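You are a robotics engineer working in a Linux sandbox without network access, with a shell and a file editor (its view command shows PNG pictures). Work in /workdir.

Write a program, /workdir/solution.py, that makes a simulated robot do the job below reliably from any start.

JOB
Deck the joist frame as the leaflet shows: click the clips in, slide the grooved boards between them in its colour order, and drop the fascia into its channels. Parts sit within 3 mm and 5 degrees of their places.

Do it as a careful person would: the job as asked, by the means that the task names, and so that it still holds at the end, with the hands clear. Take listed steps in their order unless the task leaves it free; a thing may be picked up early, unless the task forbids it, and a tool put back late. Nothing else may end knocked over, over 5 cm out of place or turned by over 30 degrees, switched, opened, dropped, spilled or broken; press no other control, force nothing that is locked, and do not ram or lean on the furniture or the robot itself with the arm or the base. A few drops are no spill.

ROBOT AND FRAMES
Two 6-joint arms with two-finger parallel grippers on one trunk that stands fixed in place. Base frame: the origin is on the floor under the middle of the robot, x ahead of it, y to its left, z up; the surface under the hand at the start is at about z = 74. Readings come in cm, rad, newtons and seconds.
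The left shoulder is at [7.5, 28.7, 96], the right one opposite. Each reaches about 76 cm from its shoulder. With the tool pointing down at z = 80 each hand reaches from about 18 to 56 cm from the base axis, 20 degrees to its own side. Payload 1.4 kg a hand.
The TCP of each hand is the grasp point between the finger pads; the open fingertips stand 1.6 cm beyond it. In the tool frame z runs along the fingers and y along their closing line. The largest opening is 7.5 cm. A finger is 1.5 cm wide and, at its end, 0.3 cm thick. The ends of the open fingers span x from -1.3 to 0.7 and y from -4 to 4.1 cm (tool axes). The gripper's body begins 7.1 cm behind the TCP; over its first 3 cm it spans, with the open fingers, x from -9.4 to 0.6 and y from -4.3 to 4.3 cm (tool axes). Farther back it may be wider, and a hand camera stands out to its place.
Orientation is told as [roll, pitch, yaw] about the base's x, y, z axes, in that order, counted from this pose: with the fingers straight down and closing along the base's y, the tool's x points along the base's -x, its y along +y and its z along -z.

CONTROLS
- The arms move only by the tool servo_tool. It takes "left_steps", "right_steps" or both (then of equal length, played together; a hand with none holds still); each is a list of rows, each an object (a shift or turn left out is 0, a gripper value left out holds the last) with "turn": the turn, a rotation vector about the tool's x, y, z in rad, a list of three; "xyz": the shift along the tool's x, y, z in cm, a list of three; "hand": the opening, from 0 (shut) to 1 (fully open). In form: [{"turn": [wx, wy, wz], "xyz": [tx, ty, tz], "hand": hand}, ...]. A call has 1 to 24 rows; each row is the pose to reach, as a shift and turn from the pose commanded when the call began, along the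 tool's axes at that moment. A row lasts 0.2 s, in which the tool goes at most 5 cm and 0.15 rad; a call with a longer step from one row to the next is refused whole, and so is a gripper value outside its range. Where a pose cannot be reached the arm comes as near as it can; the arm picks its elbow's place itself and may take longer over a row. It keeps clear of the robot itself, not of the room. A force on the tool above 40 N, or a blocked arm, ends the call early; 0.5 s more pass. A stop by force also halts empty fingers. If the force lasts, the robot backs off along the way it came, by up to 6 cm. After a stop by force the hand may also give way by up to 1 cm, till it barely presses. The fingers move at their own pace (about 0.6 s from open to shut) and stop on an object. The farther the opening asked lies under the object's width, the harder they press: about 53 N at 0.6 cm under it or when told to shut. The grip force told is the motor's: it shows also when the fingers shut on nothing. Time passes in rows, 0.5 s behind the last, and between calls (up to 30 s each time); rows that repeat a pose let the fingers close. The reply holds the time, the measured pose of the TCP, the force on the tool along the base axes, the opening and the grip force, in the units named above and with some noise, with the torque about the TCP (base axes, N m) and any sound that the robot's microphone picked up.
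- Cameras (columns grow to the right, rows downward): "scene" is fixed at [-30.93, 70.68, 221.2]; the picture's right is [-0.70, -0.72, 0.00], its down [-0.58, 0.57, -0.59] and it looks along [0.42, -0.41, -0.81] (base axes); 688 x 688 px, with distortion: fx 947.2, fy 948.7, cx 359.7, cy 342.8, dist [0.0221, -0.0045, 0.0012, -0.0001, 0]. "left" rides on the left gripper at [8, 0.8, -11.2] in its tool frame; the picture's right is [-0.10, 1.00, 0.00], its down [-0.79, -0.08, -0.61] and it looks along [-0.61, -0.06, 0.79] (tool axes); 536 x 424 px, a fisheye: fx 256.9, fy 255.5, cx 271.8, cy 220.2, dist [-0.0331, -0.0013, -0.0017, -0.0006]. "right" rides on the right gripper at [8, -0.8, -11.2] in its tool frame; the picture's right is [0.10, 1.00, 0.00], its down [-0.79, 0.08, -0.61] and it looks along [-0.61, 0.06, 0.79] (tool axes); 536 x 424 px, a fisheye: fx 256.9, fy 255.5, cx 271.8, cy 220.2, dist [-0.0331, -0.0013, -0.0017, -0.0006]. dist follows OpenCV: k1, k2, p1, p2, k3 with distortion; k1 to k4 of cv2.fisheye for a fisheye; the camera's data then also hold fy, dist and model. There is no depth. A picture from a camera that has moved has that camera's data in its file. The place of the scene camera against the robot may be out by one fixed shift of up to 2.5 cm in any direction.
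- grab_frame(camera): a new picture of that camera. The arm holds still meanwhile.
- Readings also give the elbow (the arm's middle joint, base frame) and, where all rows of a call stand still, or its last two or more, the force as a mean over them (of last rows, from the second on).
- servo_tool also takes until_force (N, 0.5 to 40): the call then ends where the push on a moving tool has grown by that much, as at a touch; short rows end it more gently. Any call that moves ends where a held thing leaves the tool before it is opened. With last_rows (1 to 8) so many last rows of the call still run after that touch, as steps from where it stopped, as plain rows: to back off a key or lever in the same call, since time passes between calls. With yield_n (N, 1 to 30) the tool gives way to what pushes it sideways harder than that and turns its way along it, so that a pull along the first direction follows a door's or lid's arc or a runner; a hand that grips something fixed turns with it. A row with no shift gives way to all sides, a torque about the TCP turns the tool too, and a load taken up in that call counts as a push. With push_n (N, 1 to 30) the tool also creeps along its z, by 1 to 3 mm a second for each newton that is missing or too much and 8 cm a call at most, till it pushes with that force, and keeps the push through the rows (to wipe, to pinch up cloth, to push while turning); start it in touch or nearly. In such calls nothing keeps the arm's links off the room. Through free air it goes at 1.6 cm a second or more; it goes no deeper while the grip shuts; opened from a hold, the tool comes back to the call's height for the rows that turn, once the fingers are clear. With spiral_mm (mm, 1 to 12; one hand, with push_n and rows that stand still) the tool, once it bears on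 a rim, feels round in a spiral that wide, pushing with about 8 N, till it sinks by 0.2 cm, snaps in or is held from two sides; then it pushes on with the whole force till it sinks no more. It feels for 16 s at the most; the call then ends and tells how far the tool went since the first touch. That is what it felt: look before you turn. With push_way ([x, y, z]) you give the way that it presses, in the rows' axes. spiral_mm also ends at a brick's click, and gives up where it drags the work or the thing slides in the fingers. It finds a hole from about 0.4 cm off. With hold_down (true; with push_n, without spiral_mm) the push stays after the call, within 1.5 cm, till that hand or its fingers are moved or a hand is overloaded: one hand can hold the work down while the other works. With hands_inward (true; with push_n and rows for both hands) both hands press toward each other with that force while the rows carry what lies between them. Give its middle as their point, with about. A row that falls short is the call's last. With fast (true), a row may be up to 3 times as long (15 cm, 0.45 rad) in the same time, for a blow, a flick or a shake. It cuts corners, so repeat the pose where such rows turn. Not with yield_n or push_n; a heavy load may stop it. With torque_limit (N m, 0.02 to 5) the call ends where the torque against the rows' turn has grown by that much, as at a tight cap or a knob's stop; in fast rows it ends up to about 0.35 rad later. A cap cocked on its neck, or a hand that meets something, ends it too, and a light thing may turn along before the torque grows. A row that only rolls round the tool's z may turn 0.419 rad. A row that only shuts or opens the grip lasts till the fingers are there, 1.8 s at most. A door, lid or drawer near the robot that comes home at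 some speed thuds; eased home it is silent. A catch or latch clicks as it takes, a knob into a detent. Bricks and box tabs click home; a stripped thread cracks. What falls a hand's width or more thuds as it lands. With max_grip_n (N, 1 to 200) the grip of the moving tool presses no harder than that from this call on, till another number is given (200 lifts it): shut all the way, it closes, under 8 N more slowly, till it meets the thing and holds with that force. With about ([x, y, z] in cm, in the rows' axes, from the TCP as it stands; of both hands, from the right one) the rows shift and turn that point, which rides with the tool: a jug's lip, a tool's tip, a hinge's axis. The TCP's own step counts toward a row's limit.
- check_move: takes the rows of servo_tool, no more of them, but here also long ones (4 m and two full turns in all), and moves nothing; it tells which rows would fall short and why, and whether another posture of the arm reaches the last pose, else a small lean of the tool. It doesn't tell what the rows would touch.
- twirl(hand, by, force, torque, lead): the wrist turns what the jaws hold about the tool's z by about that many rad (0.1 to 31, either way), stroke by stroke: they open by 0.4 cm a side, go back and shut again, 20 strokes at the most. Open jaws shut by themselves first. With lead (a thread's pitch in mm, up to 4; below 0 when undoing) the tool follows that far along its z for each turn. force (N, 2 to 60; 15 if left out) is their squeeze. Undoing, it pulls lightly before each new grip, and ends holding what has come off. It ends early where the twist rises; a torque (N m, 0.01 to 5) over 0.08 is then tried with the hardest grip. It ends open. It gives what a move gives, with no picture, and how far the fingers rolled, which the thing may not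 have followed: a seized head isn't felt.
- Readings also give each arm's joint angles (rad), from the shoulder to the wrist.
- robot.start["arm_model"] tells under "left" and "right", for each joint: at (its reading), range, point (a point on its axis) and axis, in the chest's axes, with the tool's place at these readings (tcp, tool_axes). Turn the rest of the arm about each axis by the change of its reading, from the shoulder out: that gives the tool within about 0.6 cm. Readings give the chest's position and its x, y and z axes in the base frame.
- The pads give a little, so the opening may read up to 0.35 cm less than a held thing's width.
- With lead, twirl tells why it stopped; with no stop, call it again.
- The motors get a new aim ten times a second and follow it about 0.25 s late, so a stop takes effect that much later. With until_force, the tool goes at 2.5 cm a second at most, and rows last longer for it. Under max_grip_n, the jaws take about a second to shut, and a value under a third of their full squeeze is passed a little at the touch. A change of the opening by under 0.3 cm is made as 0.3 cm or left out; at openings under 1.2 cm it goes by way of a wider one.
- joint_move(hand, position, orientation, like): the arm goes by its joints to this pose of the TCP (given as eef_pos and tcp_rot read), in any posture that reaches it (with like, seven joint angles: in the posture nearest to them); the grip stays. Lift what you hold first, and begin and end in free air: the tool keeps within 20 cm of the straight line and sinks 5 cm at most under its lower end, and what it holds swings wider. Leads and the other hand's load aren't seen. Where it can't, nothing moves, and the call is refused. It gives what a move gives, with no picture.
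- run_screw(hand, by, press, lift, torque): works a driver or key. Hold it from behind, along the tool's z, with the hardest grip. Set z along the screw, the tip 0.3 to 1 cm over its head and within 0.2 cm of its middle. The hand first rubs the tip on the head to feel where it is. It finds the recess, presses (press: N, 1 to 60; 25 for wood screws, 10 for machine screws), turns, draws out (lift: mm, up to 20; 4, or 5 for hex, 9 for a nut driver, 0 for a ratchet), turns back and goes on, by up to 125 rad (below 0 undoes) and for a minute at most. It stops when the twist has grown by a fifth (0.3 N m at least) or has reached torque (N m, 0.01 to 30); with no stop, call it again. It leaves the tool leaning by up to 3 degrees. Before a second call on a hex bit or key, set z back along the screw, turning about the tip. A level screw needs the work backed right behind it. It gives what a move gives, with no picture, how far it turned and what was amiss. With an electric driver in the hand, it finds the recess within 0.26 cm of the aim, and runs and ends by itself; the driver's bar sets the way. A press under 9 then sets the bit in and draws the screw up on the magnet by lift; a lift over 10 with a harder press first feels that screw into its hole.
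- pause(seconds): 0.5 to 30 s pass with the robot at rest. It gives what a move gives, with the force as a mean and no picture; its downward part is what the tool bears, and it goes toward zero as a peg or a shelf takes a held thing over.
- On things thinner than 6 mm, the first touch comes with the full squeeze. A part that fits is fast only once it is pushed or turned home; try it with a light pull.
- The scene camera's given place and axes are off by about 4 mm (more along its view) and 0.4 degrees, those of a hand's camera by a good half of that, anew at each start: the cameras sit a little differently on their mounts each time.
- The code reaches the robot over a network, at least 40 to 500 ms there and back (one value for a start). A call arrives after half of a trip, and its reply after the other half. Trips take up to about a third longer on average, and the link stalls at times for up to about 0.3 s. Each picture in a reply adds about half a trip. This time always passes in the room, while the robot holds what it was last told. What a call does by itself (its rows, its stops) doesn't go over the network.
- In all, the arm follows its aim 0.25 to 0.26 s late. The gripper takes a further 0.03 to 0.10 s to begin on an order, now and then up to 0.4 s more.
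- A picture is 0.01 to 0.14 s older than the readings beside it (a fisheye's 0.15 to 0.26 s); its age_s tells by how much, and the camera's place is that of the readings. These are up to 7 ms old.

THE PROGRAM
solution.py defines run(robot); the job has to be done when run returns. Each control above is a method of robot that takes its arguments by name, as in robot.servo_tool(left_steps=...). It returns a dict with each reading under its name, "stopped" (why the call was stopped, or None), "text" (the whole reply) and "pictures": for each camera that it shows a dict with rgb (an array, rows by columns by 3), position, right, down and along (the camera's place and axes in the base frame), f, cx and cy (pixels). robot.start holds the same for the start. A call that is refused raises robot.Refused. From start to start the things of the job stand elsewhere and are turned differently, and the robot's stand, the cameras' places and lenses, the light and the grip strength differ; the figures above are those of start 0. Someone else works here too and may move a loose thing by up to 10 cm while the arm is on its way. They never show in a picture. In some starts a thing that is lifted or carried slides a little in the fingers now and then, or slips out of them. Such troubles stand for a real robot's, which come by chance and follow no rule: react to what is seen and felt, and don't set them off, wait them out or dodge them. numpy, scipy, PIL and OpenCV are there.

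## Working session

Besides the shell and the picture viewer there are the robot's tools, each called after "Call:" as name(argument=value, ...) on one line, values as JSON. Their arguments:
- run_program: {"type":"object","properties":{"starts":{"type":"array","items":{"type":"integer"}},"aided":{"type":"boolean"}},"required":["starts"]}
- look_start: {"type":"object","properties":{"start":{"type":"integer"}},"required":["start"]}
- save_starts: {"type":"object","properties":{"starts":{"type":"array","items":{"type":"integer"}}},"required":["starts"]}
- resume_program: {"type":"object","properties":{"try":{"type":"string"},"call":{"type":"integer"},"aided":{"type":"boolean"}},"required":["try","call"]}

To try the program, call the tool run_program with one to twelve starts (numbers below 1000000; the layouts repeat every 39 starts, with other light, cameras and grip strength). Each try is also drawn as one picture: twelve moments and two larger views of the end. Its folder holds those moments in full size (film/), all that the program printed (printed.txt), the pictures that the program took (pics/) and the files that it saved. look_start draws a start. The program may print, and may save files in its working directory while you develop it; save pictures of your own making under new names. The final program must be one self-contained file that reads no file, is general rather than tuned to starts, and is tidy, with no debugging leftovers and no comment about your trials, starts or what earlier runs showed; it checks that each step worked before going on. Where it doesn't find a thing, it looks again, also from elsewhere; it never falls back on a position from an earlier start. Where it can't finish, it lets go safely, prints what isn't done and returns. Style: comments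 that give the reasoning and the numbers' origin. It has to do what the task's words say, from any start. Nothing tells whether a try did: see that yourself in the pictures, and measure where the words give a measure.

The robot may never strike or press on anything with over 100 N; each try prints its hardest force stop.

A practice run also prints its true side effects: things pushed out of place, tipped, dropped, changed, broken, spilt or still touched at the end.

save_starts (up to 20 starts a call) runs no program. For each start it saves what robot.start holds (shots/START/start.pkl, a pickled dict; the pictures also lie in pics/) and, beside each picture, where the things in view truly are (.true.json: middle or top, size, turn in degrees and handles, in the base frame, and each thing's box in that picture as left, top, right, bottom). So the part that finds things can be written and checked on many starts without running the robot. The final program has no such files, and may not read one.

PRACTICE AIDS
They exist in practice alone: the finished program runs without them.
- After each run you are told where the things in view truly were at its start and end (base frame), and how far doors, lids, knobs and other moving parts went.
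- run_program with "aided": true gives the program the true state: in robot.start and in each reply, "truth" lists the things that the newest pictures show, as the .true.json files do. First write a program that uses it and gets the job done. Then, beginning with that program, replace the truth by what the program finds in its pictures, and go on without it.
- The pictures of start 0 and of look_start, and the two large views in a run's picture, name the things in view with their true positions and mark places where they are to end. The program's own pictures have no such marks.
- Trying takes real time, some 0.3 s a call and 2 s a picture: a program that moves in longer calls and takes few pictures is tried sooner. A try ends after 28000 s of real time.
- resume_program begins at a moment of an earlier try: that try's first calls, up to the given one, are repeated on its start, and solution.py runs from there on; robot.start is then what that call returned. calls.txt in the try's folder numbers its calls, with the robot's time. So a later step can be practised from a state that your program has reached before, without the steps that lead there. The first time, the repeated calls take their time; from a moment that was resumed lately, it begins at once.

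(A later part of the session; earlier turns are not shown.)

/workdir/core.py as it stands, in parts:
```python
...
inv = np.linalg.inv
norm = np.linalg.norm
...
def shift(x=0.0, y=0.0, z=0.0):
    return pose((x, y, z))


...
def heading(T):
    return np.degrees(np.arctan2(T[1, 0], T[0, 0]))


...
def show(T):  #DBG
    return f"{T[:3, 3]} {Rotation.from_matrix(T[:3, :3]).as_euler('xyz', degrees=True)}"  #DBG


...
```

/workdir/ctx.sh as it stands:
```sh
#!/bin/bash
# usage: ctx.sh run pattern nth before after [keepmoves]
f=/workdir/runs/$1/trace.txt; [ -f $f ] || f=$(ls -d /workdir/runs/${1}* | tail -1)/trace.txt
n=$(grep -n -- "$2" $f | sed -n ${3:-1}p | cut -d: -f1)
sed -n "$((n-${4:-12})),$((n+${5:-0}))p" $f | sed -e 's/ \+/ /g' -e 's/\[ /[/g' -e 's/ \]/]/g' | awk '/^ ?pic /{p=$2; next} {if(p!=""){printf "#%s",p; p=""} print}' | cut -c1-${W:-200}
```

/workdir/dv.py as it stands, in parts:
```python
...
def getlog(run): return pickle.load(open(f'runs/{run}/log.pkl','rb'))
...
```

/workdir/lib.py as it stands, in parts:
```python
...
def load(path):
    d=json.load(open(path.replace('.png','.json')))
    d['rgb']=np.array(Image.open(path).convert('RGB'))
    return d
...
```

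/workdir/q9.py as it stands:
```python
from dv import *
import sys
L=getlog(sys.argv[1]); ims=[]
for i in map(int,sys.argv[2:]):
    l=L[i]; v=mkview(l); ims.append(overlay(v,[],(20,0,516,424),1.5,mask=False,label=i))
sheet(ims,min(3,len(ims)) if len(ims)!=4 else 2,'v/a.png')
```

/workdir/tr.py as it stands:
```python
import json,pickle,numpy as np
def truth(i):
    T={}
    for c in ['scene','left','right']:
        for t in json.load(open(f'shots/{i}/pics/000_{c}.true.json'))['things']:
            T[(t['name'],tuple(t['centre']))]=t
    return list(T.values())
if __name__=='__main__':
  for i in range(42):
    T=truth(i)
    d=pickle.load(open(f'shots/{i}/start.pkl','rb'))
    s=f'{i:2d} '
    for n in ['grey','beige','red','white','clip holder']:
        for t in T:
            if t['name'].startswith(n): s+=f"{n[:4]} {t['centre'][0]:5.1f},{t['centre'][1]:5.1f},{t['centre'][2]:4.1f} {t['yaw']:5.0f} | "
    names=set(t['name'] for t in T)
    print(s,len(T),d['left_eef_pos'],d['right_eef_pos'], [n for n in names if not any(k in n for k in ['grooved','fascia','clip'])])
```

View /workdir/runs/039_start85/film.png

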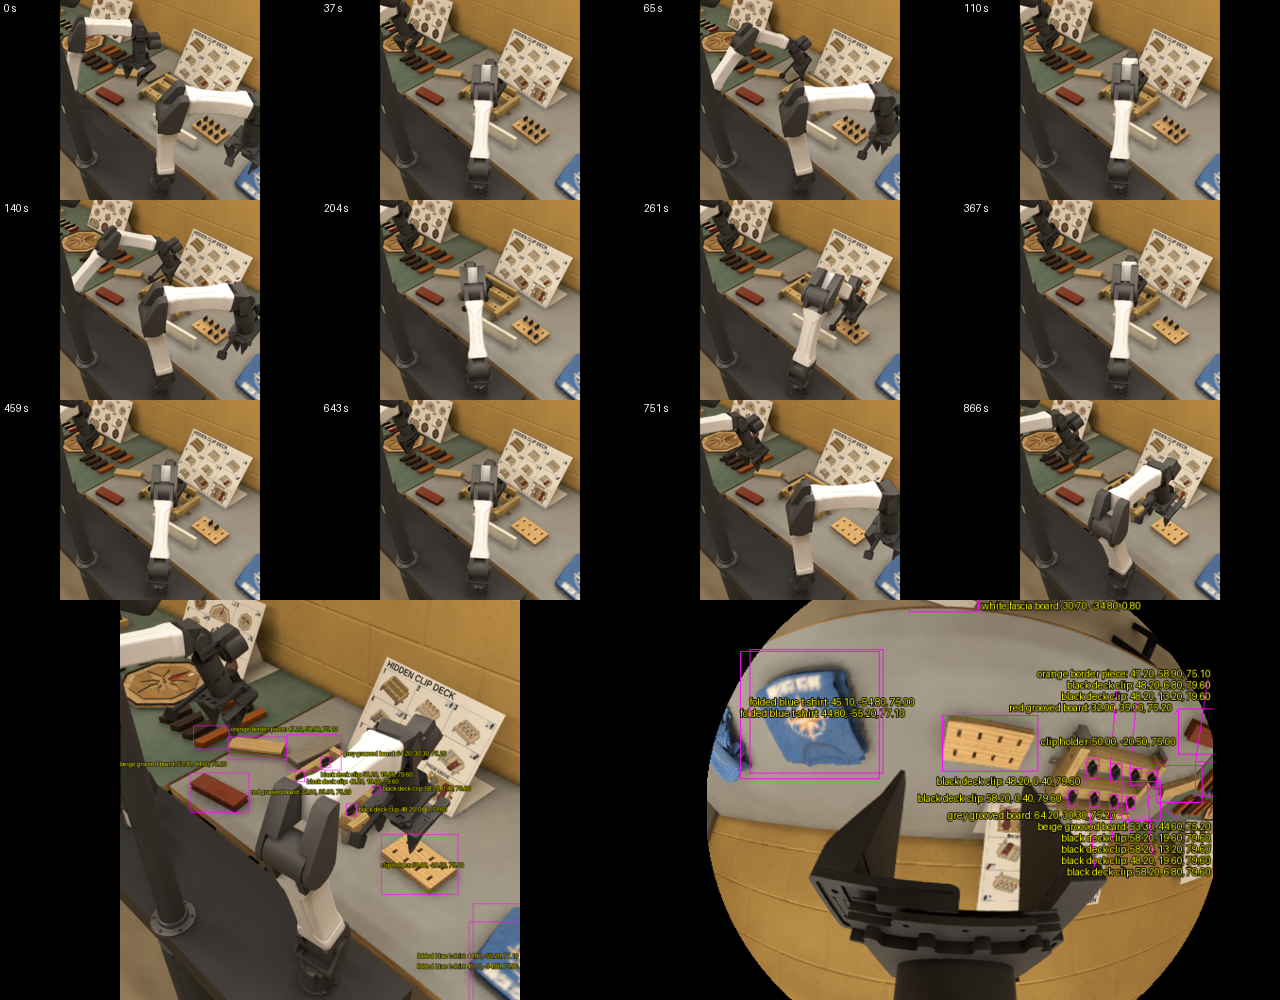

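```bash
cd /workdir && cat c1.py; for r in 036 037 038 039; do echo $r $(cat runs/${r}_*/trace.txt | grep -c '! back out') backouts / $(cat runs/${r}_*/trace.txt | grep -c '^MARK the .* board\|^FETCH .* board'); done; python c1.py 039 | tail -70
```

```text
import re,sys,glob
for f in sorted(glob.glob(f'runs/{sys.argv[1]}_start*/trace.txt')):
    L=[re.sub(r' +',' ',l).replace('[ ','[').replace(' ]',']') for l in open(f).read().split('\n')]
    for i,l in enumerate(L):
        if ' n=21 ' in l and 'gap 5.' in l and L[i-1].startswith(' nose'):
            before=L[i-1][6:]; pic=[x for x in L[i-8:i] if x.startswith(' pic')]
            c=[x for x in L[i+1:i+7] if x.startswith('! caught')]
            after=L[i+1][6:]
            w=[x for x in L[i+1:i+7] if x.startswith(' watch')] if c else []
            lag=re.search(r'lag \[[^\]]*\]',l).group(0)
            print(f[9:16],pic[-1].split()[1] if pic else '','C' if c else '-',before,'->',after,lag,w[-1][7:] if w else '')
036 14 backouts / 31
037 19 backouts / 38
038 7 backouts / 15
039 27 backouts / 40
start10 47 - [-5.64 -0.23 0.22] [-0.26 -1.2 -0.3] -> [-3.94 -0.25 0.05] [0.25 -0.23 -0.67] lag [0.08 0.07 0.32] 
start10 62 - [-5.91 -0.2 0.12] [0.19 -0.76 -0.16] -> [-4.06 -0.15 0.09] [0.37 -0.48 -0.63] lag [-0. 0.19 0.14] 
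start10 82 - [-6.21 -0.11 0.09] [0.56 -0.11 0.2] -> [-4.43 0.15 -0.27] [0.85 0.64 0.29] lag [-0.21 0.46 -0.13] 
start66 77 - [-6.03 -0.06 -0.01] [0.45 -0.35 0.23] -> [-3.92 0.07 -0.08] [0.84 -0.46 0.54] lag [-0.61 0.43 -0.16] 
start66 92 - [-6.02 -0.13 0.13] [-0.13 -0.92 0.02] -> [-4.04 0.02 0.05] [0.26 -0.4 0.14] lag [-0.67 0.46 -0.26] 
start66 106 - [-6.09 -0.26 -0.33] [0.28 0.29 -0.15] -> [-6.1 0.03 -0.31] [1.68 2.97 -1.02] lag [-1.91 0.45 0.67] 
start66 108 - [-6.02 -0.1 0.28] [-0.36 -0.52 -0.16] -> [-4.58 0.37 -0.39] [0.42 0.41 0.1] lag [-0.5 0.37 0.11] 
start70 79 - [-5.78 -0.33 0.35] [0.56 -2.01 -0.62] -> [-4.19 -0.22 0.04] [0.63 0.28 -0.28] lag [0.22 -0.1 0.44] 
start70 93 - [-5.98 -0.28 0.28] [0.31 -1.41 -0.72] -> [-4.04 -0.18 -0.12] [0.52 -0.03 -0.7] lag [0.48 -0.1 0.44] 
start70 107 - [-6. 0.03 -0.13] [1.41 -0.69 0.02] -> [-4.37 0.28 -0.17] [1.87 0.24 0.09] lag [0.22 0.17 0.08] 
start78 82 - [-6.15 -0.08 0.03] [0.29 -0.42 0.13] -> [-6.14 -0.06 -0.82] [1.32 3.1 -1.11] lag [-2.5 0.89 -0.19] 
start78 85 - [-6.01 0.03 -0.13] [0.24 -1.27 -0.14] -> [-4.12 0.13 -0.18] [0.63 -0.07 -0.03] lag [-0.7 0.63 -0.1] 
start78 104 - [-6.13 0.08 0.06] [-0.04 0.11 -0.15] -> [-4.23 0.16 -0.08] [0.41 -0.17 -0.] lag [-0.14 0.1 0.04] 
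start78 125 - [-6.21 -0.06 0.21] [-0.24 0.01 -0.43] -> [-4.5 0.32 -0.44] [0.53 0.19 0.01] lag [-0.51 0.37 -0.25] 
start80 132 - [-6.33 -0.06 0.42] [0.6 -0.72 -0.22] -> [-4.63 -0.2 -0.33] [0.25 -0.21 -0.22] lag [-0.36 0.38 0.11] 
start80 147 - [-6.33 0.42 0.18] [0.76 -1.23 0.25] -> [-6.28 0.39 -0.21] [1.19 2.56 0.25] lag [-1.76 0.4 0.42] 
start80 150 - [-6.34 0.22 0.01] [-0.19 -0.55 -0.39] -> [-4.37 -0.05 -0.02] [-0.47 -0.31 -0.22] lag [-0.19 0.29 -0.02] 
start80 166 - [-6.19 0.06 -0.19] [0.64 -0.16 -0.11] -> [-4.49 0.26 -0.24] [0.93 0.53 0.03] lag [-0.27 0.69 -0.65] 
start83 69 - [-6.31 -0.01 0.37] [0.67 -0.6 0.09] -> [-4.88 -0.21 -0.48] [0.15 0.14 -0.05] lag [-1.27 0.05 -0.43] 
start83 89 - [-6.9 -0.45 -0.46] [-0.15 3.16 -0.83] -> [-7.02 -0.47 -1.83] [0.09 6.99 -1.8] lag [-6.67 2.56 -0.14] 
start83 93 - [-6.06 -0.32 0.18] [0.27 -1.91 -0.09] -> [-4.44 -0.02 -0.28] [0.81 0.48 -0.28] lag [0.17 0.19 0.37] 
start83 109 - [-6.18 -0.12 -0.18] [0.51 -0.48 -0.58] -> [-4.54 0.23 -0.2] [0.76 0.38 -0.44] lag [-0.12 0.28 0.32] 
start86 92 - [-5.83 0.08 -0.07] [0.47 -1.04 -0.91] -> [-3.84 0.03 -0.13] [0.52 -0.35 -0.74] lag [-0.48 0.51 -0.33] 
start86 105 - [-5.93 -0.04 -0.07] [0.77 -0.96 -0.68] -> [-4.25 0.09 -0.09] [1.15 -0.04 -0.47] lag [-0.6 0.47 -0.44] 
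start86 119 - [-6.14 -0.14 0.04] [0.72 -1.22 -1.59] -> [-4.63 0.21 -0.21] [0.97 0.39 -1.44] lag [-0.73 0.6 -0.48] 
start88 106 - [-5.66 0.06 0.] [0.33 -0.43 0.39] -> [-3.82 0.07 -0.09] [0.55 -0.2 0.46] lag [-0.42 0.35 -0.38] 
start88 121 - [-6.11 -0.16 0.06] [-0.21 -1.12 -0.53] -> [-4.39 -0.03 0.01] [0.22 -0.04 -0.3] lag [0.22 -0.09 0.27] 
start88 135 - [-6.01 -0.18 -0.12] [0.2 -0.01 -0.33] -> [-5.99 -0.14 -0.4] [1.86 2.48 -1.17] lag [-1.62 0.23 0.47] 
start88 139 - [-5.99 -0.23 -0.04] [-0.4 -0.56 -0.14] -> [-5.99 -0.18 -0.53] [1.16 2.75 -0.93] lag [-1.36 0.08 0.63] 
start88 142 - [-5.96 -0.21 -0.06] [-0.2 -0.81 -0.16] -> [-4.39 0.16 -0.16] [0.63 0.44 0.08] lag [0.19 0.06 0.27] 
start89 94 - [-6.05 0.01 -0.11] [1.07 -0.22 -0.35] -> [-4.31 0.2 -0.19] [1.13 0.13 -0.22] lag [-0.4 -0.1 -0.21] 
start89 109 - [-6.15 -0.09 -0.09] [0.6 -0.1 -0.1] -> [-6.17 -0.08 -0.23] [2.06 2.09 -0.88] lag [-2.03 -0.07 0.38] 
start89 111 - [-6.16 -0.31 0.28] [-0.15 -0.56 -0.18] -> [-6.14 -0.27 -0.19] [1.42 2.09 -1.11] lag [-2.09 -0.06 0.37] 
start89 114 - [-6.13 -0.05 -0.12] [0.13 -0.35 -0.04] -> [-4.43 0.17 -0.17] [0.5 0.1 0.01] lag [-0.26 -0.1 -0.11] 
start89 130 - [-6.18 0.06 -0.23] [0.72 -0.23 0.03] -> [-6.06 -0.2 -0.3] [2.18 1.27 -0.91] lag [-2.16 -0.23 -0.19] 
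start89 132 - [-6.2 -0.09 0.35] [-0.12 -0.66 -0.14] -> [-6.12 -0.27 -0.31] [1.32 1.21 -0.92] lag [-2.13 -0.2 -0.01] 
start89 135 - [-6.21 -0.13 0.12] [-0.24 -0.11 -0.2] -> [-6.09 -0.16 -0.33] [1.6 1.18 -1.05] lag [-2.08 -0.1 -0.06] 
start89 139 - [-6.21 -0.14 -0.24] [-0.04 -0.81 -0.33] -> [-6.14 -0.19 -0.32] [1.25 0.68 -0.88] lag [-1.99 -0.2 -0.03] 
start89 143 - [-6.18 -0.32 0.27] [-0.46 -0.1 -0.7] -> [-6.08 -0.42 -0.42] [1.23 1.04 -1.25] lag [-2.06 -0.19 -0.03] 
start89 152 - [-6.15 -0.02 -0.13] [0.89 -1.05 -0.8] -> [-6.05 -0.03 -0.21] [2.72 1.2 -1.49] lag [-2.07 -0.15 -0.02] 
start89 154 - [-6.16 -0.18 0.35] [0.16 -0.73 -0.34] -> [-6.08 -0.2 -0.31] [1.78 1.2 -1.06] lag [-2.14 -0.11 0.02] 
start89 156 - [-6.18 -0.09 0.17] [-0.1 -1.11 -0.52] -> [-6.1 -0.3 -0.28] [1.73 1.34 -1.38] lag [-2.09 -0.18 -0.11] 
start89 159 - [-6.16 0.08 -0.22] [-0.43 -0.21 0.23] -> [-4.54 0.28 -0.21] [-0.11 0.49 0.45] lag [-0.44 -0.05 -0.24] 
start93 59 - [-6.21 -0.34 0.13] [0.12 -0.79 -0.13] -> [-4.41 -0.1 -0.21] [0.51 -0.1 0.1] lag [-0.21 0.34 0.02] 
start93 77 - [-6.23 -0.28 0.04] [0.61 -1.09 -1.24] -> [-4.44 -0.03 -0.02] [0.94 -0.01 -0.99] lag [-0.26 0.47 -0.08] 
start93 92 - [-6.16 0.15 -0.12] [-0.86 0.15 0.14] -> [-4.48 -0.09 -0.21] [-1.36 0.42 -0.22] lag [-0.24 -0.37 -0.35] 
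start99 63 - [-6.34 -0.01 0.35] [0.68 -0.81 -0.22] -> [-5.07 -0.13 -0.51] [0.68 0.68 -0.37] lag [-0.36 0.03 0.07] 
start99 76 - [-6.22 -0.21 0.] [0.71 -0.8 -0.82] -> [-4.31 0.03 -0.01] [0.77 -0.17 -0.47] lag [0.21 0.28 -0.22] 
start99 96 - [-6.4 0.08 -0.29] [-0.07 -0.44 -0.4] -> [-5.46 -0.53 -0.58] [-0.99 1.79 -0.75] lag [-0.74 -0.49 -0.11] 
start99 100 - [-6.13 -0.03 0.1] [-0.08 0.03 -0.27] -> [-6.11 -0.26 -1.09] [-1.33 3.21 0.8] lag [-1.6 -0.48 0.35] 
start99 103 - [-6.08 0.16 -0.21] [0.02 -0.77 -0.14] -> [-6.06 -0.07 -0.69] [-1.3 3.38 1.12] lag [-1.58 -0.45 0.34] 
start99 108 - [-6.06 0.17 -0.12] [0.1 -0.78 0.21] -> [-4.99 -0.57 -0.53] [-0.83 1.44 -0.33] lag [-0.65 -0.49 -0.16] 
start99 111 - [-6.31 0.09 -0.49] [0.15 -1.36 0.52] -> [-5.91 -0.24 -0.75] [-1.32 2.68 1.56] lag [-1.25 -0.59 0.44] 
start99 121 - [-6.11 0.21 -0.11] [-0.27 -0.76 -0.17] -> [-6.09 -0.02 -0.67] [-1.33 3.34 0.96] lag [-1.65 -0.44 0.3] 
start99 124 - [-6.06 0.12 -0.19] [-0.1 -0.51 0.16] -> [-4.54 -0.19 -0.27] [-0.55 0.52 -0.02] lag [-0.07 -0.21 0.06] 
```

```bash
cd /workdir && diff <(sed -n '/def enter_near/,/def steer/p' src_036/75_boards.py) <(sed -n '/def enter_near/,/def steer/p' src/75_boards.py); W=200 ./ctx.sh 039_start89 'back out red' 2 22 0
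```

```text
7c7
<         if self.nose()[2] < -0.5:
---
>         if not -0.5 < self.nose()[2] < 0.7:  # it has missed the ledge, or hangs on the wings
9,12c9,15
<         # The wings pass 2 mm over the grooves' lower lips, and the arm may have swallowed part of the way down.
<         down = np.clip(2 * self.nose()[2], 0, 0.8)
<         hand.send([porter.shifted(0, 0, -down)] * 2 + [porter.shifted(x, y, -down) for x, y in WRIGGLE])
<         if self.nose()[0] < NEAR_WINGS + 1.1: print('! caught', self.porter.watcher.measure(porter.place(), (NARROW, WIDE)) is not None)  #DBG
---
>         # The wings pass 2 mm over the grooves' lower lips, so the nose must bear on the ledge. It is turned down
>         # for that, since a tail that is pressed under the joist's level would lever the clips out.
>         nose, tail = (self.nose(back)[2] for back in (0, GRASPED))
>         dip = np.degrees(np.clip((nose - tail) / GRASPED, 0, 0.04)) + 0.5
>         middle = porter.place() @ NOSE @ shift(-GRASPED)
>         start = shift(z=-np.clip(1.5 * tail, -0.4, 0.7)) @ middle @ spin(pitch=dip) @ inv(middle) @ hand.aim
>         hand.send([start] * 2 + [pose(self.room.frame[:3, :3] @ (x, y, 0)) @ start for x, y in WRIGGLE])
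 nose [-6.06 -0.2 -0.3] [2.18 1.27 -0.91]
 nose [-6.06 -0.2 -0.3] [2.18 1.27 -0.91]
! back out red board [-6.06 -0.2 -0.3]
 nose [-6.06 -0.2 -0.3] [2.18 1.27 -0.91]
 l t=727.8 n=11 at [34.47 -11.18 81.07] lag [-0.46 -0. -1.28] F [-0.4 -0.5 -2.5] gap 5.56/51 
 l t=728.9 n=3 at [34.97 -11.49 82.08] lag [-0.51 -0.11 -1.14] F [0.2 0.2 -2.2] gap 5.56/51 
 l t=729.9 n=2 at [35.09 -11.48 82.06] lag [-0.43 -0.17 -0.94] F [0.9 -2.3 -1.5] gap 5.56/51 
#131 watch 0.98/163 off [-0.07 0.05 -0.07] [0.03 0.01 -0.07]
 watch 0.98/163 off [-0.07 0.06 -0.08] [0.07 -0.04 -0.12]
 nose [-7.29 -0.03 0.73] [0. -0.31 0.03]
 nose [-7.29 -0.03 0.73] [0. -0.31 0.03]
 nose [-7.29 -0.03 0.73] [0. -0.31 0.03]
 l t=732.9 n=8 at [36.12 -11.51 81.52] lag [-0.54 -0.19 -0.14] F [-0.8 0.3 -0.3] gap 5.56/51 
#132 watch 0.96/161 off [0.04 -0. 0.08] [0.01 -0.12 -0.12]
 watch 0.96/161 off [0.04 -0.01 0.08] [0.01 -0.18 -0.19]
 nose [-6.2 -0.09 0.35] [-0.12 -0.66 -0.14]
 nose [-6.2 -0.09 0.35] [-0.12 -0.66 -0.14]
 l t=738.5 n=21 at [36.28 -11.53 81.37] lag [-2.13 -0.2 -0.01] F [-6.1 -2.7 1.6] gap 5.56/51 
 nose [-6.12 -0.27 -0.31] [1.32 1.21 -0.92]
 nose [-6.12 -0.27 -0.31] [1.32 1.21 -0.92]
! back out red board [-6.12 -0.27 -0.31]
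```

```bash
cd /workdir && cat dv.py lay.py | head -80; python - <<'E'
from dv import *
L=getlog('039_start89')
print([ (i,) for i in range(125,162) if L[i]['truth']][:3]); print(L[132]['truth'][:2])
E
```

```text
from core import *
from PIL import Image
from lib import sheet
def getlog(run): return pickle.load(open(f'runs/{run}/log.pkl','rb'))
class FakeRobot:
    def __init__(s,l): s.l=l
    def grab_frame(s,camera): return {'pictures':{camera:s.l['picture']}}
def mkview(l,**kw):
    h=Hand.__new__(Hand); h.robot=FakeRobot(l); h.side=l['side']; h.mirror=1 if h.side=='right' else -1; h.mount=l['mount']; h.table_colour=l.get('white',np.full(3,128.)); h.gap=l['gap']; h.reading=l['reading']; h.offset=np.zeros(3); h.twist=np.eye(3); h.reply={'time_s':0}; h.given_mount=inv(l['reading'])@camera_pose(l['picture'])
    import io,contextlib
    with contextlib.redirect_stdout(io.StringIO()): v=h.look(**kw)
    return v
def overlay(v,items,box=None,k=3,g=1.4,mask=False,label=None):
    im=(255*(v.rgb/255.)**(1/g)).astype(np.uint8)
    if mask: im[v.free==0]=(im[v.free==0]*.6+np.array([0,0,100])*.4).astype(np.uint8)
    im=cv2.resize(im,None,fx=k,fy=k,interpolation=cv2.INTER_CUBIC)
    for shape,T in items:
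        px,n,seen=shape.outline(v,T)
        for (u,w),s in zip(px,seen):
            if abs(u)<2000 and abs(w)<2000: cv2.circle(im,(int((u+.5)*k),int((w+.5)*k)),1,(0,255,255) if s else (255,0,0),-1)
    if box is not None: im=im[int(box[1]*k):int(box[3]*k),int(box[0]*k):int(box[2]*k)]
    im=np.ascontiguousarray(im[::-1,::-1])
    if label is not None: cv2.putText(im,str(label),(5,20),0,.6,(0,0,255),2)
    return im
from core import *
from tr import truth
import json
out=pickle.load(open('co2.pkl','rb')); fp=pickle.load(open('fpos.pkl','rb'))
def frame_of(i):
    x,y=(out[i,'left'][1][:2,3] if (i,'left') in out else fp[i])
    return shift(round((x-43.3)/5)*5+43.3,round(y/5)*5,79),(i,'left') in out,(x,y)
def things(i):
    D={}
    for t in truth(i):
        for k in ('grey groo','beige groo','red groo','white fas','clip hol'):
            if t['name'].startswith(k): D[k.split()[0]]=shift(*t['centre'][:2],t['foot_top_z'][1])@spin(yaw=t['yaw']+(0 if k[0]=='w' else 90))
    return D
if __name__=='__main__':
  for i in range(39):
    F,ok,xy=frame_of(i); D=things(i)
    pts=np.array([(x,y,0) for x in np.linspace(-12.8,12.8,60) for y in (-.8,.8)])
    P=apply(inv(F)@D['white'],pts)
    d=distance_to_box(P*(1,1,0),np.eye(4),((-25,-7),(-9.2,9.2),(-1,1))).min()
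    d2=distance_to_box(P*(1,1,0),np.eye(4),((-38,-25),(-9.2,9.2),(-1,1))).min()
    print(i,F[:2,3],ok,np.array(xy),'fascia to lanes',round(d,1),round(d2,1), {k:(inv(F)@v)[:2,3].round(0).tolist() for k,v in D.items()})
[(125,), (126,), (127,)]
[{'name': 'grey grooved board', 'centre': [58.3, 1.4, 80.2], 'size': [5.6, 17.0, 2.5], 'yaw': -90.0, 'tilt': 0, 'foot_top_z': [79.0, 81.5]}, {'name': 'beige grooved board', 'centre': [58.3, -5.0, 80.2], 'size': [5.6, 17.0, 2.5], 'yaw': -90.0, 'tilt': 0, 'foot_top_z': [79.0, 81.5]}]
```

```bash
cd /workdir && cat > c3.py <<'E'
# watcher estimate vs truth for held boards
from dv import *
import sys
L=getlog(sys.argv[1]); 
clips=[t for t in L[-1]['truth'] if 'deck clip' in t['name']]
for i in map(int,sys.argv[4:]):
    l=L[i]
    if 'held' not in l: continue
    T=inv(l['frame'])@l['camera']@l['held']@shift(z=-1.25)
    t=[t for t in l['truth'] if t['name'].startswith(l['name'].split()[0])][0]
    c=np.array(t['centre'])-(float(sys.argv[2]),float(sys.argv[3]),79)
    print(i,'est',show(T),'| true',c,t['yaw'],t['tilt'],np.array(t['foot_top_z'])-79)
E
python c3.py 039_start89 58.25 -5 94 109 111 114 130 132 135 139 143 152 154 156 159; python c3.py 039_start99 48.25 -5 96 100 103 108 111 121 124; python - <<'E'
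from tr import truth
print([t for t in truth(0) if 'fascia' in t['name'] or 'deck clip' in t['name']][:2])
import pickle
s=pickle.load(open('shots/0/start.pkl','rb')); print(s['arm_model']['left']['range'])
E
```

```text
94 est [-14.55   6.44   1.11] [ 1.07 -0.22 -0.35] | true [-14.65   6.3    1.2 ] -90.0 0 [-0.1  2.5]
109 est [-14.65  -0.09   1.14] [ 0.6 -0.1 -0.1] | true [-14.85  -0.3    1.3 ] -90.0 1 [0.  2.6]
111 est [-14.67  -0.28   1.44] [-0.15 -0.56 -0.18] | true [-14.85  -0.5    1.6 ] -90.0 2 [0.2 3. ]
114 est [-14.64  -0.04   1.08] [ 0.13 -0.35 -0.04] | true [-14.75  -0.2    1.3 ] -90.0 1 [-0.1  2.6]
130 est [-14.69  -6.36   0.99] [ 0.72 -0.23  0.03] | true [-14.85  -6.7    1.3 ] 90.0 0 [0.  2.6]
132 est [-14.71  -6.47   1.51] [-0.12 -0.66 -0.14] | true [-14.85  -6.9    1.8 ] 90.0 1 [0.5 3.2]
135 est [-14.71  -6.5    1.35] [-0.24 -0.11 -0.2 ] | true [-14.85  -6.9    1.7 ] 90.0 1 [0.4 3. ]
139 est [-14.73  -6.49   0.89] [-0.04 -0.81 -0.33] | true [-14.85  -6.8    1.2 ] 90.0 1 [-0.1  2.6]
143 est [-14.68  -6.61   1.5 ] [-0.46 -0.1  -0.7 ] | true [-14.85  -7.     1.9 ] 90.0 1 [0.5 3.2]
152 est [-14.67  -6.32   0.96] [ 0.89 -1.05 -0.8 ] | true [-14.85  -6.7    1.3 ] 89.0 1 [-0.1  2.7]
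154 est [-14.68  -6.53   1.49] [ 0.16 -0.73 -0.34] | true [-14.85  -7.     1.8 ] 90.0 1 [0.5 3.2]
156 est [-14.71  -6.41   1.25] [-0.1  -1.11 -0.52] | true [-14.85  -6.8    1.6 ] 90.0 1 [0.2 3. ]
159 est [-14.67  -6.35   1.  ] [-0.43 -0.21  0.23] | true [-14.85  -6.7    1.3 ] 91.0 1 [0.  2.7]
96 est [-14.91  -6.26   0.89] [-0.07 -0.44 -0.4 ] | true [-15.15  -5.6    1.5 ] -91.0 2 [0.2 2.9]
100 est [-14.63  -6.39   1.36] [-0.08  0.03 -0.27] | true [-14.85  -5.7    2.  ] -91.0 2 [0.6 3.4]
103 est [-14.6   -6.22   0.93] [ 0.02 -0.77 -0.14] | true [-14.85  -5.6    1.6 ] -90.0 2 [0.1 3. ]
108 est [-14.57  -6.26   1.01] [ 0.1  -0.78  0.21] | true [-14.85  -5.6    1.6 ] -90.0 2 [0.2 3.1]
111 est [-14.83  -6.39   0.56] [ 0.15 -1.36  0.52] | true [-15.15  -5.9    1.  ] -88.0 4 [-0.8  2.8]
121 est [-14.63  -6.15   1.03] [-0.27 -0.76 -0.17] | true [-14.85  -5.9    1.3 ] -91.0 1 [0.  2.6]
124 est [-14.57  -6.3    0.98] [-0.1  -0.51  0.16] | true [-14.85  -6.     1.3 ] -90.0 1 [0.  2.6]
[{'name': 'white fascia board', 'centre': [32.8, -18.6, 77.7], 'size': [25.6, 1.6, 7.5], 'yaw': -101.0, 'tilt': 0, 'foot_top_z': [74.0, 81.5], 'box': [167, 111, 357, 174]}, {'name': 'black deck clip', 'centre': [41.5, -18.4, 76.6], 'size': [1.9, 2.6, 3.7], 'yaw': -84.0, 'tilt': 0, 'foot_top_z': [74.8, 78.4], 'box': [258, 177, 272, 199]}]
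[[-2.58309, 3.01942], [-1.53589, 2.05949], [0.0, 0.0], [0.03491, 3.05433], [-1.53589, 1.53589], [0.03491, 3.10669], [-2.05949, 2.05949]]
```

```bash
cd /workdir && cat q11.py; python q11.py 039_start89:130 039_start89:139 039_start99:103 039_start99:124; grep -n "POST" runs/039_start89/trace.txt runs/039_start99/trace.txt; W=200 ./ctx.sh 039_start99 'POST' 3 0 8;  W=200 ./ctx.sh 039_start89 'POST' 3 0 8
```

```text
from dv import *
import sys
ims=[]
for a in sys.argv[1:]:
    run,i=a.split(':'); l=getlog(run)[int(i)]; v=mkview(l); v.blocks=l['blocks']; sh=box_outline(l['size'],l['held'])
    px=v.project(apply(l['held'],sh.points)); c=(px.min(0)+px.max(0))/2; c=np.clip(c,(110,80),(426,344))
    ims.append(overlay(v,[(sh,l['held'])],(c[0]-110,c[1]-80,c[0]+110,c[1]+80),4,label=a[4:]))
sheet(ims,2,'v/a.png')
runs/039_start89/trace.txt:606:POST 0.078 apart 5.8 [ -6. -15.  17.] lean 35 yaw 20
runs/039_start89/trace.txt:718:POST 0.062 apart 8.8 [-10. -19.  17.] lean 35 yaw 20
runs/039_start89/trace.txt:879:POST 0.057 apart 10.2 [ -2. -15.  17.] lean 35 yaw 40
runs/039_start89/trace.txt:1064:POST 0.057 apart 10.1 [ -2. -15.  17.] lean 35 yaw 40
runs/039_start89/trace.txt:1233:POST 0.210 apart 5.0 [-14.  15.  21.] lean 35 yaw 0
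runs/039_start99/trace.txt:449:POST 0.069 apart 4.0 [ -2. -15.  21.] lean 35 yaw 40
runs/039_start99/trace.txt:544:POST 0.070 apart 6.8 [ -6. -19.  17.] lean 20 yaw 20
runs/039_start99/trace.txt:675:POST 0.058 apart 7.0 [-2. 19. 17.] lean 20 yaw -40
runs/039_start99/trace.txt:889:POST 0.056 apart 7.0 [-10.  19.  17.] lean 20 yaw 0
runs/039_start99/trace.txt:1030:POST 0.213 apart 4.3 [-14.  15.  21.] lean 35 yaw 0
POST 0.058 apart 7.0 [-2. 19. 17.] lean 20 yaw -40
 l t=554.5 n=17 at [46.53 7.7 96.1] lag [0.21 0.12 0.1] F [-1.1 0.7 -0.4] gap 1.5/0 
#91 frame 0.92/171 offset [0.19 0.51 -0.38] twist [1.11 0.81 0.75]
#92 watch 0.95/140 off [0.11 -0.4 0.06] [-0.27 -0.16 0.11]
 watch 0.94/142 off [0.11 -0.63 -0.13] [-0.69 -0.45 0.29]
 r t=557.1 n=5 at [26.01 -11.15 81.55] lag [-0.22 -0.14 -0.19] F [-2.1 -2.5 -0.2] gap 5.58/55 
 r t=558.0 n=2 at [26.4 -10.84 81.84] lag [-0.01 -0.11 -0.17] F [-1. 0. -1.] gap 5.58/55 
POST 0.057 apart 10.2 [-2. -15. 17.] lean 35 yaw 40
 r t=712.6 n=14 at [55.8 -26.62 95.67] lag [-0.31 -0.27 -0.33] F [-1.5 1. -0.4] gap 1.5/0 
#127 frame 0.98/152 offset [-0.28 -0.08 0.38] twist [0.95 -2.18 -0.33]
#128 watch 1.00/121 off [-0.18 0.18 -0.25] [0.2 0.04 0.07]
 watch 1.00/123 off [-0.17 0.29 -0.34] [0.45 -0.06 -0.01]
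 l t=715.2 n=5 at [34.74 -11.46 81.88] lag [-0.44 -0.3 -0.32] F [-0.5 0.7 -0.6] gap 5.56/51 
 l t=716.2 n=2 at [34.94 -11.45 81.92] lag [-0.49 -0.27 -0.43] F [-1.2 1.4 -0.8] gap 5.56/51 
```

View /workdir/v/a.png

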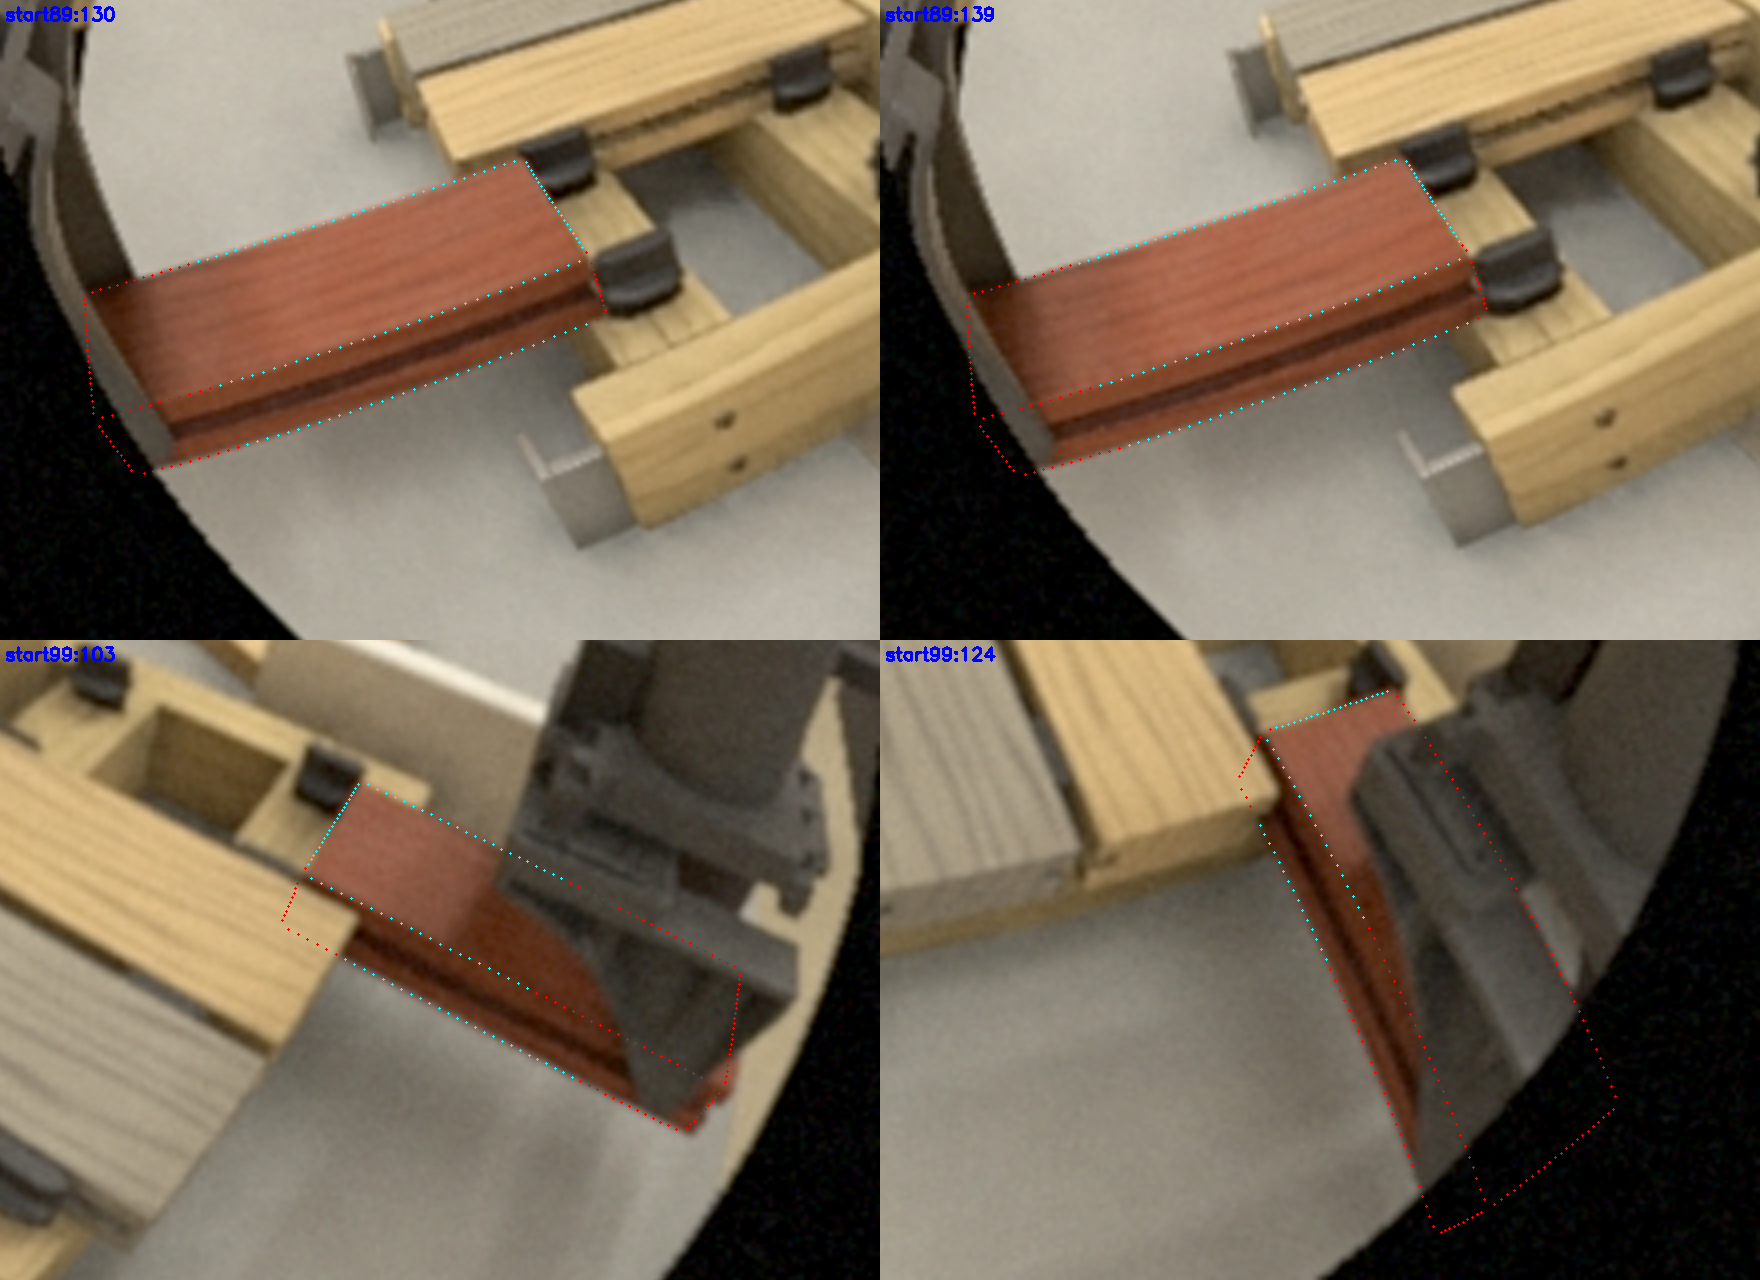

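```bash
cd /workdir && cat > c4.py <<'E'
# first watch of each held board: prior vs watcher vs truth
from dv import *
import sys,glob
rows=[]
for d in sorted(glob.glob(f'runs/{sys.argv[1]}_start*')):
    try: L=pickle.load(open(d+'/log.pkl','rb'))
    except Exception: continue
    if not L[-1].get('truth'): continue
    cl=[t['centre'] for l in L[-40:] for t in (l['truth'] or []) if 'deck clip' in t['name'] and abs(t['centre'][2]-79.6)<.05]
    F=L[[i for i,l in enumerate(L) if 'held' in l][0]]['frame'] if any('held' in l for l in L) else None
    if F is None: continue
    true=np.array([round((F[0,3]-43.25)/5)*5+43.23,round(F[1,3]/5)*5,79])
    for i,l in enumerate(L):
        if 'held' in l and 'held' not in L[i-1] and l['name']!='fascia' and l['guess'][2,3]>83:
            t=[t for t in l['truth'] if t['name'].startswith(l['name'].split()[0])]
            if not t: continue
            t=t[0]; c=np.array(t['centre'])-true
            f=lambda T:(inv(l['frame'])@T@shift(z=-1.25))
            g,w=f(l['guess']),f(l['camera']@l['held']); eye=(inv(l['frame'])@l['camera'])[:3,3]
            ray=(w[:3,3]-eye)/norm(w[:3,3]-eye); e=w[:3,3]-c; 
            fixed=w[:3,3]+ray*(g[1,3]-w[1,3])/ray[1]
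            rows.append((d[5:],i,l['name'][:3],g[:3,3]-c,e,e@ray,fixed-c,heading(g),heading(w),(t['yaw']+45)%90-45))
for k in ('gre','bei','red'):
    R=[r for r in rows if r[2]==k]; print(k,len(R))
    for n,j in (('prior',3),('watch',4),('along',5),('fixed',6)):
        a=np.array([r[j] for r in R]); print('  ',n,'mean',np.round(a.mean(0),2),'sd',np.round(a.std(0),2),'max',np.round(np.abs(a).max(0),2))
    a=np.array([(r[7]-r[9],r[8]-r[9]) for r in R]); print('   yaw',a.mean(0),a.std(0))
pickle.dump(rows,open('c4.pkl','wb'))
E
python c4.py '03[6789]'
```

```text
gre 37
   prior mean [-0.15 -0.22  0.13] sd [0.39 0.79 0.17] max [0.94 1.68 0.51]
   watch mean [ 0.03 -0.14  0.18] sd [0.08 0.33 0.28] max [0.2  1.02 0.8 ]
   along mean -0.23 sd 0.42 max 1.28
   fixed mean [ 0.05 -0.22  0.25] sd [0.11 0.79 0.67] max [0.33 1.68 1.72]
   yaw [-0.14 -0.16] [0.59 0.53]
bei 37
   prior mean [-0.09 -0.32  0.24] sd [0.51 1.   0.29] max [1.11 2.23 0.91]
   watch mean [ 0.02 -0.08  0.16] sd [0.14 0.3  0.31] max [0.42 0.81 0.91]
   along mean -0.17 sd 0.43 max 1.2
   fixed mean [ 0.02 -0.32  0.39] sd [0.2  1.   0.95] max [0.61 2.23 2.18]
   yaw [-0.15  0.01] [0.66 0.54]
red 35
   prior mean [ 0.01 -0.22  0.21] sd [0.52 0.9  0.37] max [1.21 2.05 0.86]
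   watch mean [ 0.1   0.12 -0.15] sd [0.1  0.25 0.2 ] max [0.36 0.6  0.56]
   along mean 0.23 sd 0.29 max 0.82
   fixed mean [ 0.13 -0.22  0.18] sd [0.14 0.9  0.76] max [0.66 2.05 1.64]
   yaw [-0.26 -0.22] [0.76 0.78]
```

```bash
cd /workdir && python - <<'E'
import pickle,numpy as np
np.set_printoptions(precision=2,suppress=True)
R=pickle.load(open('c4.pkl','rb'))
for r in R[:45]: print(r[0],r[1],r[2],r[3],r[4],np.array(r[7:]))
E
```

```text
036_start41 53 gre [-0.5  -0.98  0.21] [ 0.04 -0.74  0.67] [-0.13 -0.37  0.  ]
036_start41 77 bei [-0.58 -1.33  0.28] [-0.05 -0.23  0.38] [0.05 0.04 0.  ]
036_start41 92 red [-0.25 -1.27  0.4 ] [ 0.17  0.17 -0.17] [-0.14  1.68  1.  ]
036_start44 62 gre [-0.32 -1.52  0.1 ] [ 0.1  -1.02  0.8 ] [0.33 0.68 1.  ]
036_start44 82 bei [-0.38 -2.19  0.29] [ 0.02 -0.81  0.91] [-0.08  1.22  1.  ]
036_start44 102 red [-0.59 -2.05  0.26] [ 0.23 -0.05  0.03] [0.17 0.29 2.  ]
036_start45 49 gre [0.11 0.41 0.12] [ 0.12  0.19 -0.08] [0.08 0.56 1.  ]
036_start45 68 bei [0.15 0.56 0.15] [ 0.09  0.29 -0.2 ] [0.18 0.23 0.  ]
036_start45 85 red [0.34 0.51 0.52] [ 0.19  0.24 -0.23] [0.85 1.01 1.  ]
036_start52 61 gre [-0.45 -0.27  0.03] [ 0.07 -0.13  0.24] [-0.11 -0.88 -1.  ]
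036_start52 74 bei [-0.29 -0.37  0.02] [ 0.03 -0.15  0.26] [ 0.03 -0.44 -1.  ]
036_start52 88 red [-0.17 -0.34  0.41] [-0.05 -0.04  0.01] [-0.13  0.47  0.  ]
036_start56 71 gre [0.17 0.97 0.25] [ 0.07  0.32 -0.18] [-0.27  0.15  0.  ]
036_start56 88 bei [0.61 0.86 0.63] [ 0.23  0.27 -0.2 ] [-0.07 -0.31  0.  ]
036_start56 102 red [0.55 1.21 0.61] [ 0.36  0.6  -0.56] [-0.09 -0.06  0.  ]
036_start57 63 gre [-0.18 -0.8   0.06] [-0.04 -0.41  0.47] [-0.56 -1.09 -1.  ]
036_start57 77 bei [-0.35 -0.97  0.06] [-0.14 -0.31  0.47] [-0.34 -0.6  -1.  ]
036_start59 79 gre [0.03 0.95 0.39] [ 0.07  0.41 -0.3 ] [ 0.26 -0.9  -1.  ]
036_start59 92 bei [-0.13  1.    0.12] [ 0.17  0.39 -0.16] [ 0.39  0.58 -1.  ]
036_start59 115 red [0.64 0.78 0.57] [ 0.11  0.45 -0.47] [-0.05 -0.06  0.  ]
036_start62 51 gre [-0.94 -1.64  0.19] [ 0.02 -0.39  0.39] [ 0.26 -0.37  0.  ]
036_start62 65 bei [-1.08 -2.23  0.12] [-0.06 -0.65  0.73] [0.17 0.52 0.  ]
036_start62 83 red [-1.21 -1.81  0.2 ] [ 0.01 -0.14  0.13] [0.05 0.36 0.  ]
036_start63 52 gre [0.19 0.58 0.17] [ 0.13  0.25 -0.08] [ 0.1 -0.6  1. ]
036_start63 66 bei [0.54 0.61 0.91] [ 0.11  0.09 -0.07] [-0.08  0.06  1.  ]
036_start63 85 red [0.51 0.57 0.45] [ 0.16  0.26 -0.22] [-0.13 -0.26  0.  ]
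036_start64 71 gre [0.03 0.04 0.1 ] [0.06 0.07 0.08] [-0.2 -0.3  0. ]
036_start64 85 bei [0.19 0.04 0.2 ] [ 0.08 -0.02  0.05] [-0.34 -0.12  0.  ]
036_start64 98 red [ 0.31 -0.05  0.56] [ 0.09  0.13 -0.07] [-0.48 -0.46 -1.  ]
037_start57 58 gre [-0.24 -0.74  0.05] [-0.06 -0.33  0.32] [-0.19 -0.25  0.  ]
037_start57 72 bei [-0.31 -1.1   0.15] [ 0.08 -0.06  0.18] [-0.42 -0.11  0.  ]
037_start57 85 red [-0.09 -0.96  0.47] [ 0.04 -0.15  0.25] [0.09 0.88 1.  ]
037_start58 80 gre [-0.26 -0.37 -0.13] [-0.05 -0.26  0.22] [-0.2  -0.31  0.  ]
037_start58 93 bei [-0.24 -0.56 -0.02] [-0.02 -0.    0.13] [-0.14  0.69  0.  ]
037_start58 116 red [-0.34 -0.56  0.09] [ 0.02 -0.1   0.04] [-0.17  0.08  0.  ]
037_start66 79 gre [0.21 0.38 0.13] [0.07 0.22 0.08] [-0.16  0.19  1.  ]
037_start66 105 bei [0.34 0.34 0.17] [ 0.08  0.15 -0.12] [-0.01 -0.18  0.  ]
037_start66 119 red [0.56 0.29 0.35] [ 0.2   0.36 -0.36] [0.34 0.78 1.  ]
037_start67 54 gre [-0.37 -0.41  0.31] [-0.1  -0.3   0.38] [0.25 0.33 1.  ]
037_start67 69 bei [-0.26 -0.79  0.48] [-0.18 -0.45  0.56] [0.23 0.4  1.  ]
037_start67 85 red [ 0.06  0.22 -0.29] [ 0.01  0.01 -0.08] [0.   0.01 0.  ]
037_start68 87 gre [0.03 0.24 0.27] [0.06 0.03 0.02] [-0.17 -0.41  1.  ]
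037_start68 101 bei [-0.04  0.13  0.17] [ 0.07  0.08 -0.  ] [-0.06  0.21  1.  ]
037_start68 116 red [0.25 0.05 0.44] [ 0.01  0.1  -0.04] [-0.05 -0.38 -1.  ]
037_start69 77 gre [-0.41  0.18  0.07] [ 0.03 -0.05  0.13] [-0.4  -0.42 -1.  ]
```

```bash
cd /workdir && W=170 ./ctx.sh 036_start62 'POST' 2 14 5; python q9.py 036_start62 63 65
```

```text
#61 beige board 0.98/123 moved [-0.04 1.27 -1.01] [2.44 0.07 -0.09]
 at [43.87 39.71 76.5] [0. 0. 1.33] twist [-1.18 4.04 -1.52]
 l t=375.2 n=6 at [37.39 39.49 79.] lag [-0.1 -0.11 -0.13] F [-1. -0.8 0.6] gap 6.9/0 
#62 beige board 1.00/96 moved [0.01 0.08 -0.01] [-0.1 -0.37 -0.24]
 at [43.79 39.81 76.5] [0. 0. 1.08] twist [-1.1 4.41 -1.51]
 l t=376.8 n=5 at [37.49 39.71 76.23] lag [-0.01 -0.09 0.] F [-0.1 -0.6 1.2] gap 6.9/0 
 grasp off [0.1 0.02 0.1] [-0.27 0.26 0.01]
 l t=378.2 n=3 at [37.42 39.69 76.14] lag [-0.08 -0.11 -0.09] F [-1. -0.4 0.1] gap 5.58/60 
 l t=379.5 n=4 at [36.99 39.57 78.43] lag [-0.51 -0.23 -0.8] F [0.5 -0.5 -2.6] gap 5.58/60 
 l t=384.1 n=20 at [19.03 4.87 84.13] lag [-0.19 0.05 -0.1] F [-2.2 2.8 -1.6] gap 5.58/60 
#63 frame 0.00/0 BAD offset [0.05 -0.4 0.14] twist [-1.1 4.41 -1.51]
POST 0.064 apart 7.6 [-2. -19. 21.] lean 20 yaw 20
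 r t=391.6 n=14 at [41.13 -14.49 99.46] lag [-0.16 -0.28 -0.54] F [0.3 -1.3 -0.2] gap 1.46/0 
#64 frame 0.94/193 offset [0.18 -0.41 -0.09] twist [-0.88 0.62 1.01]
#65 watch 0.30/113 off [0.05 0.31 0.22] [-0. -1.26 0.74]
```

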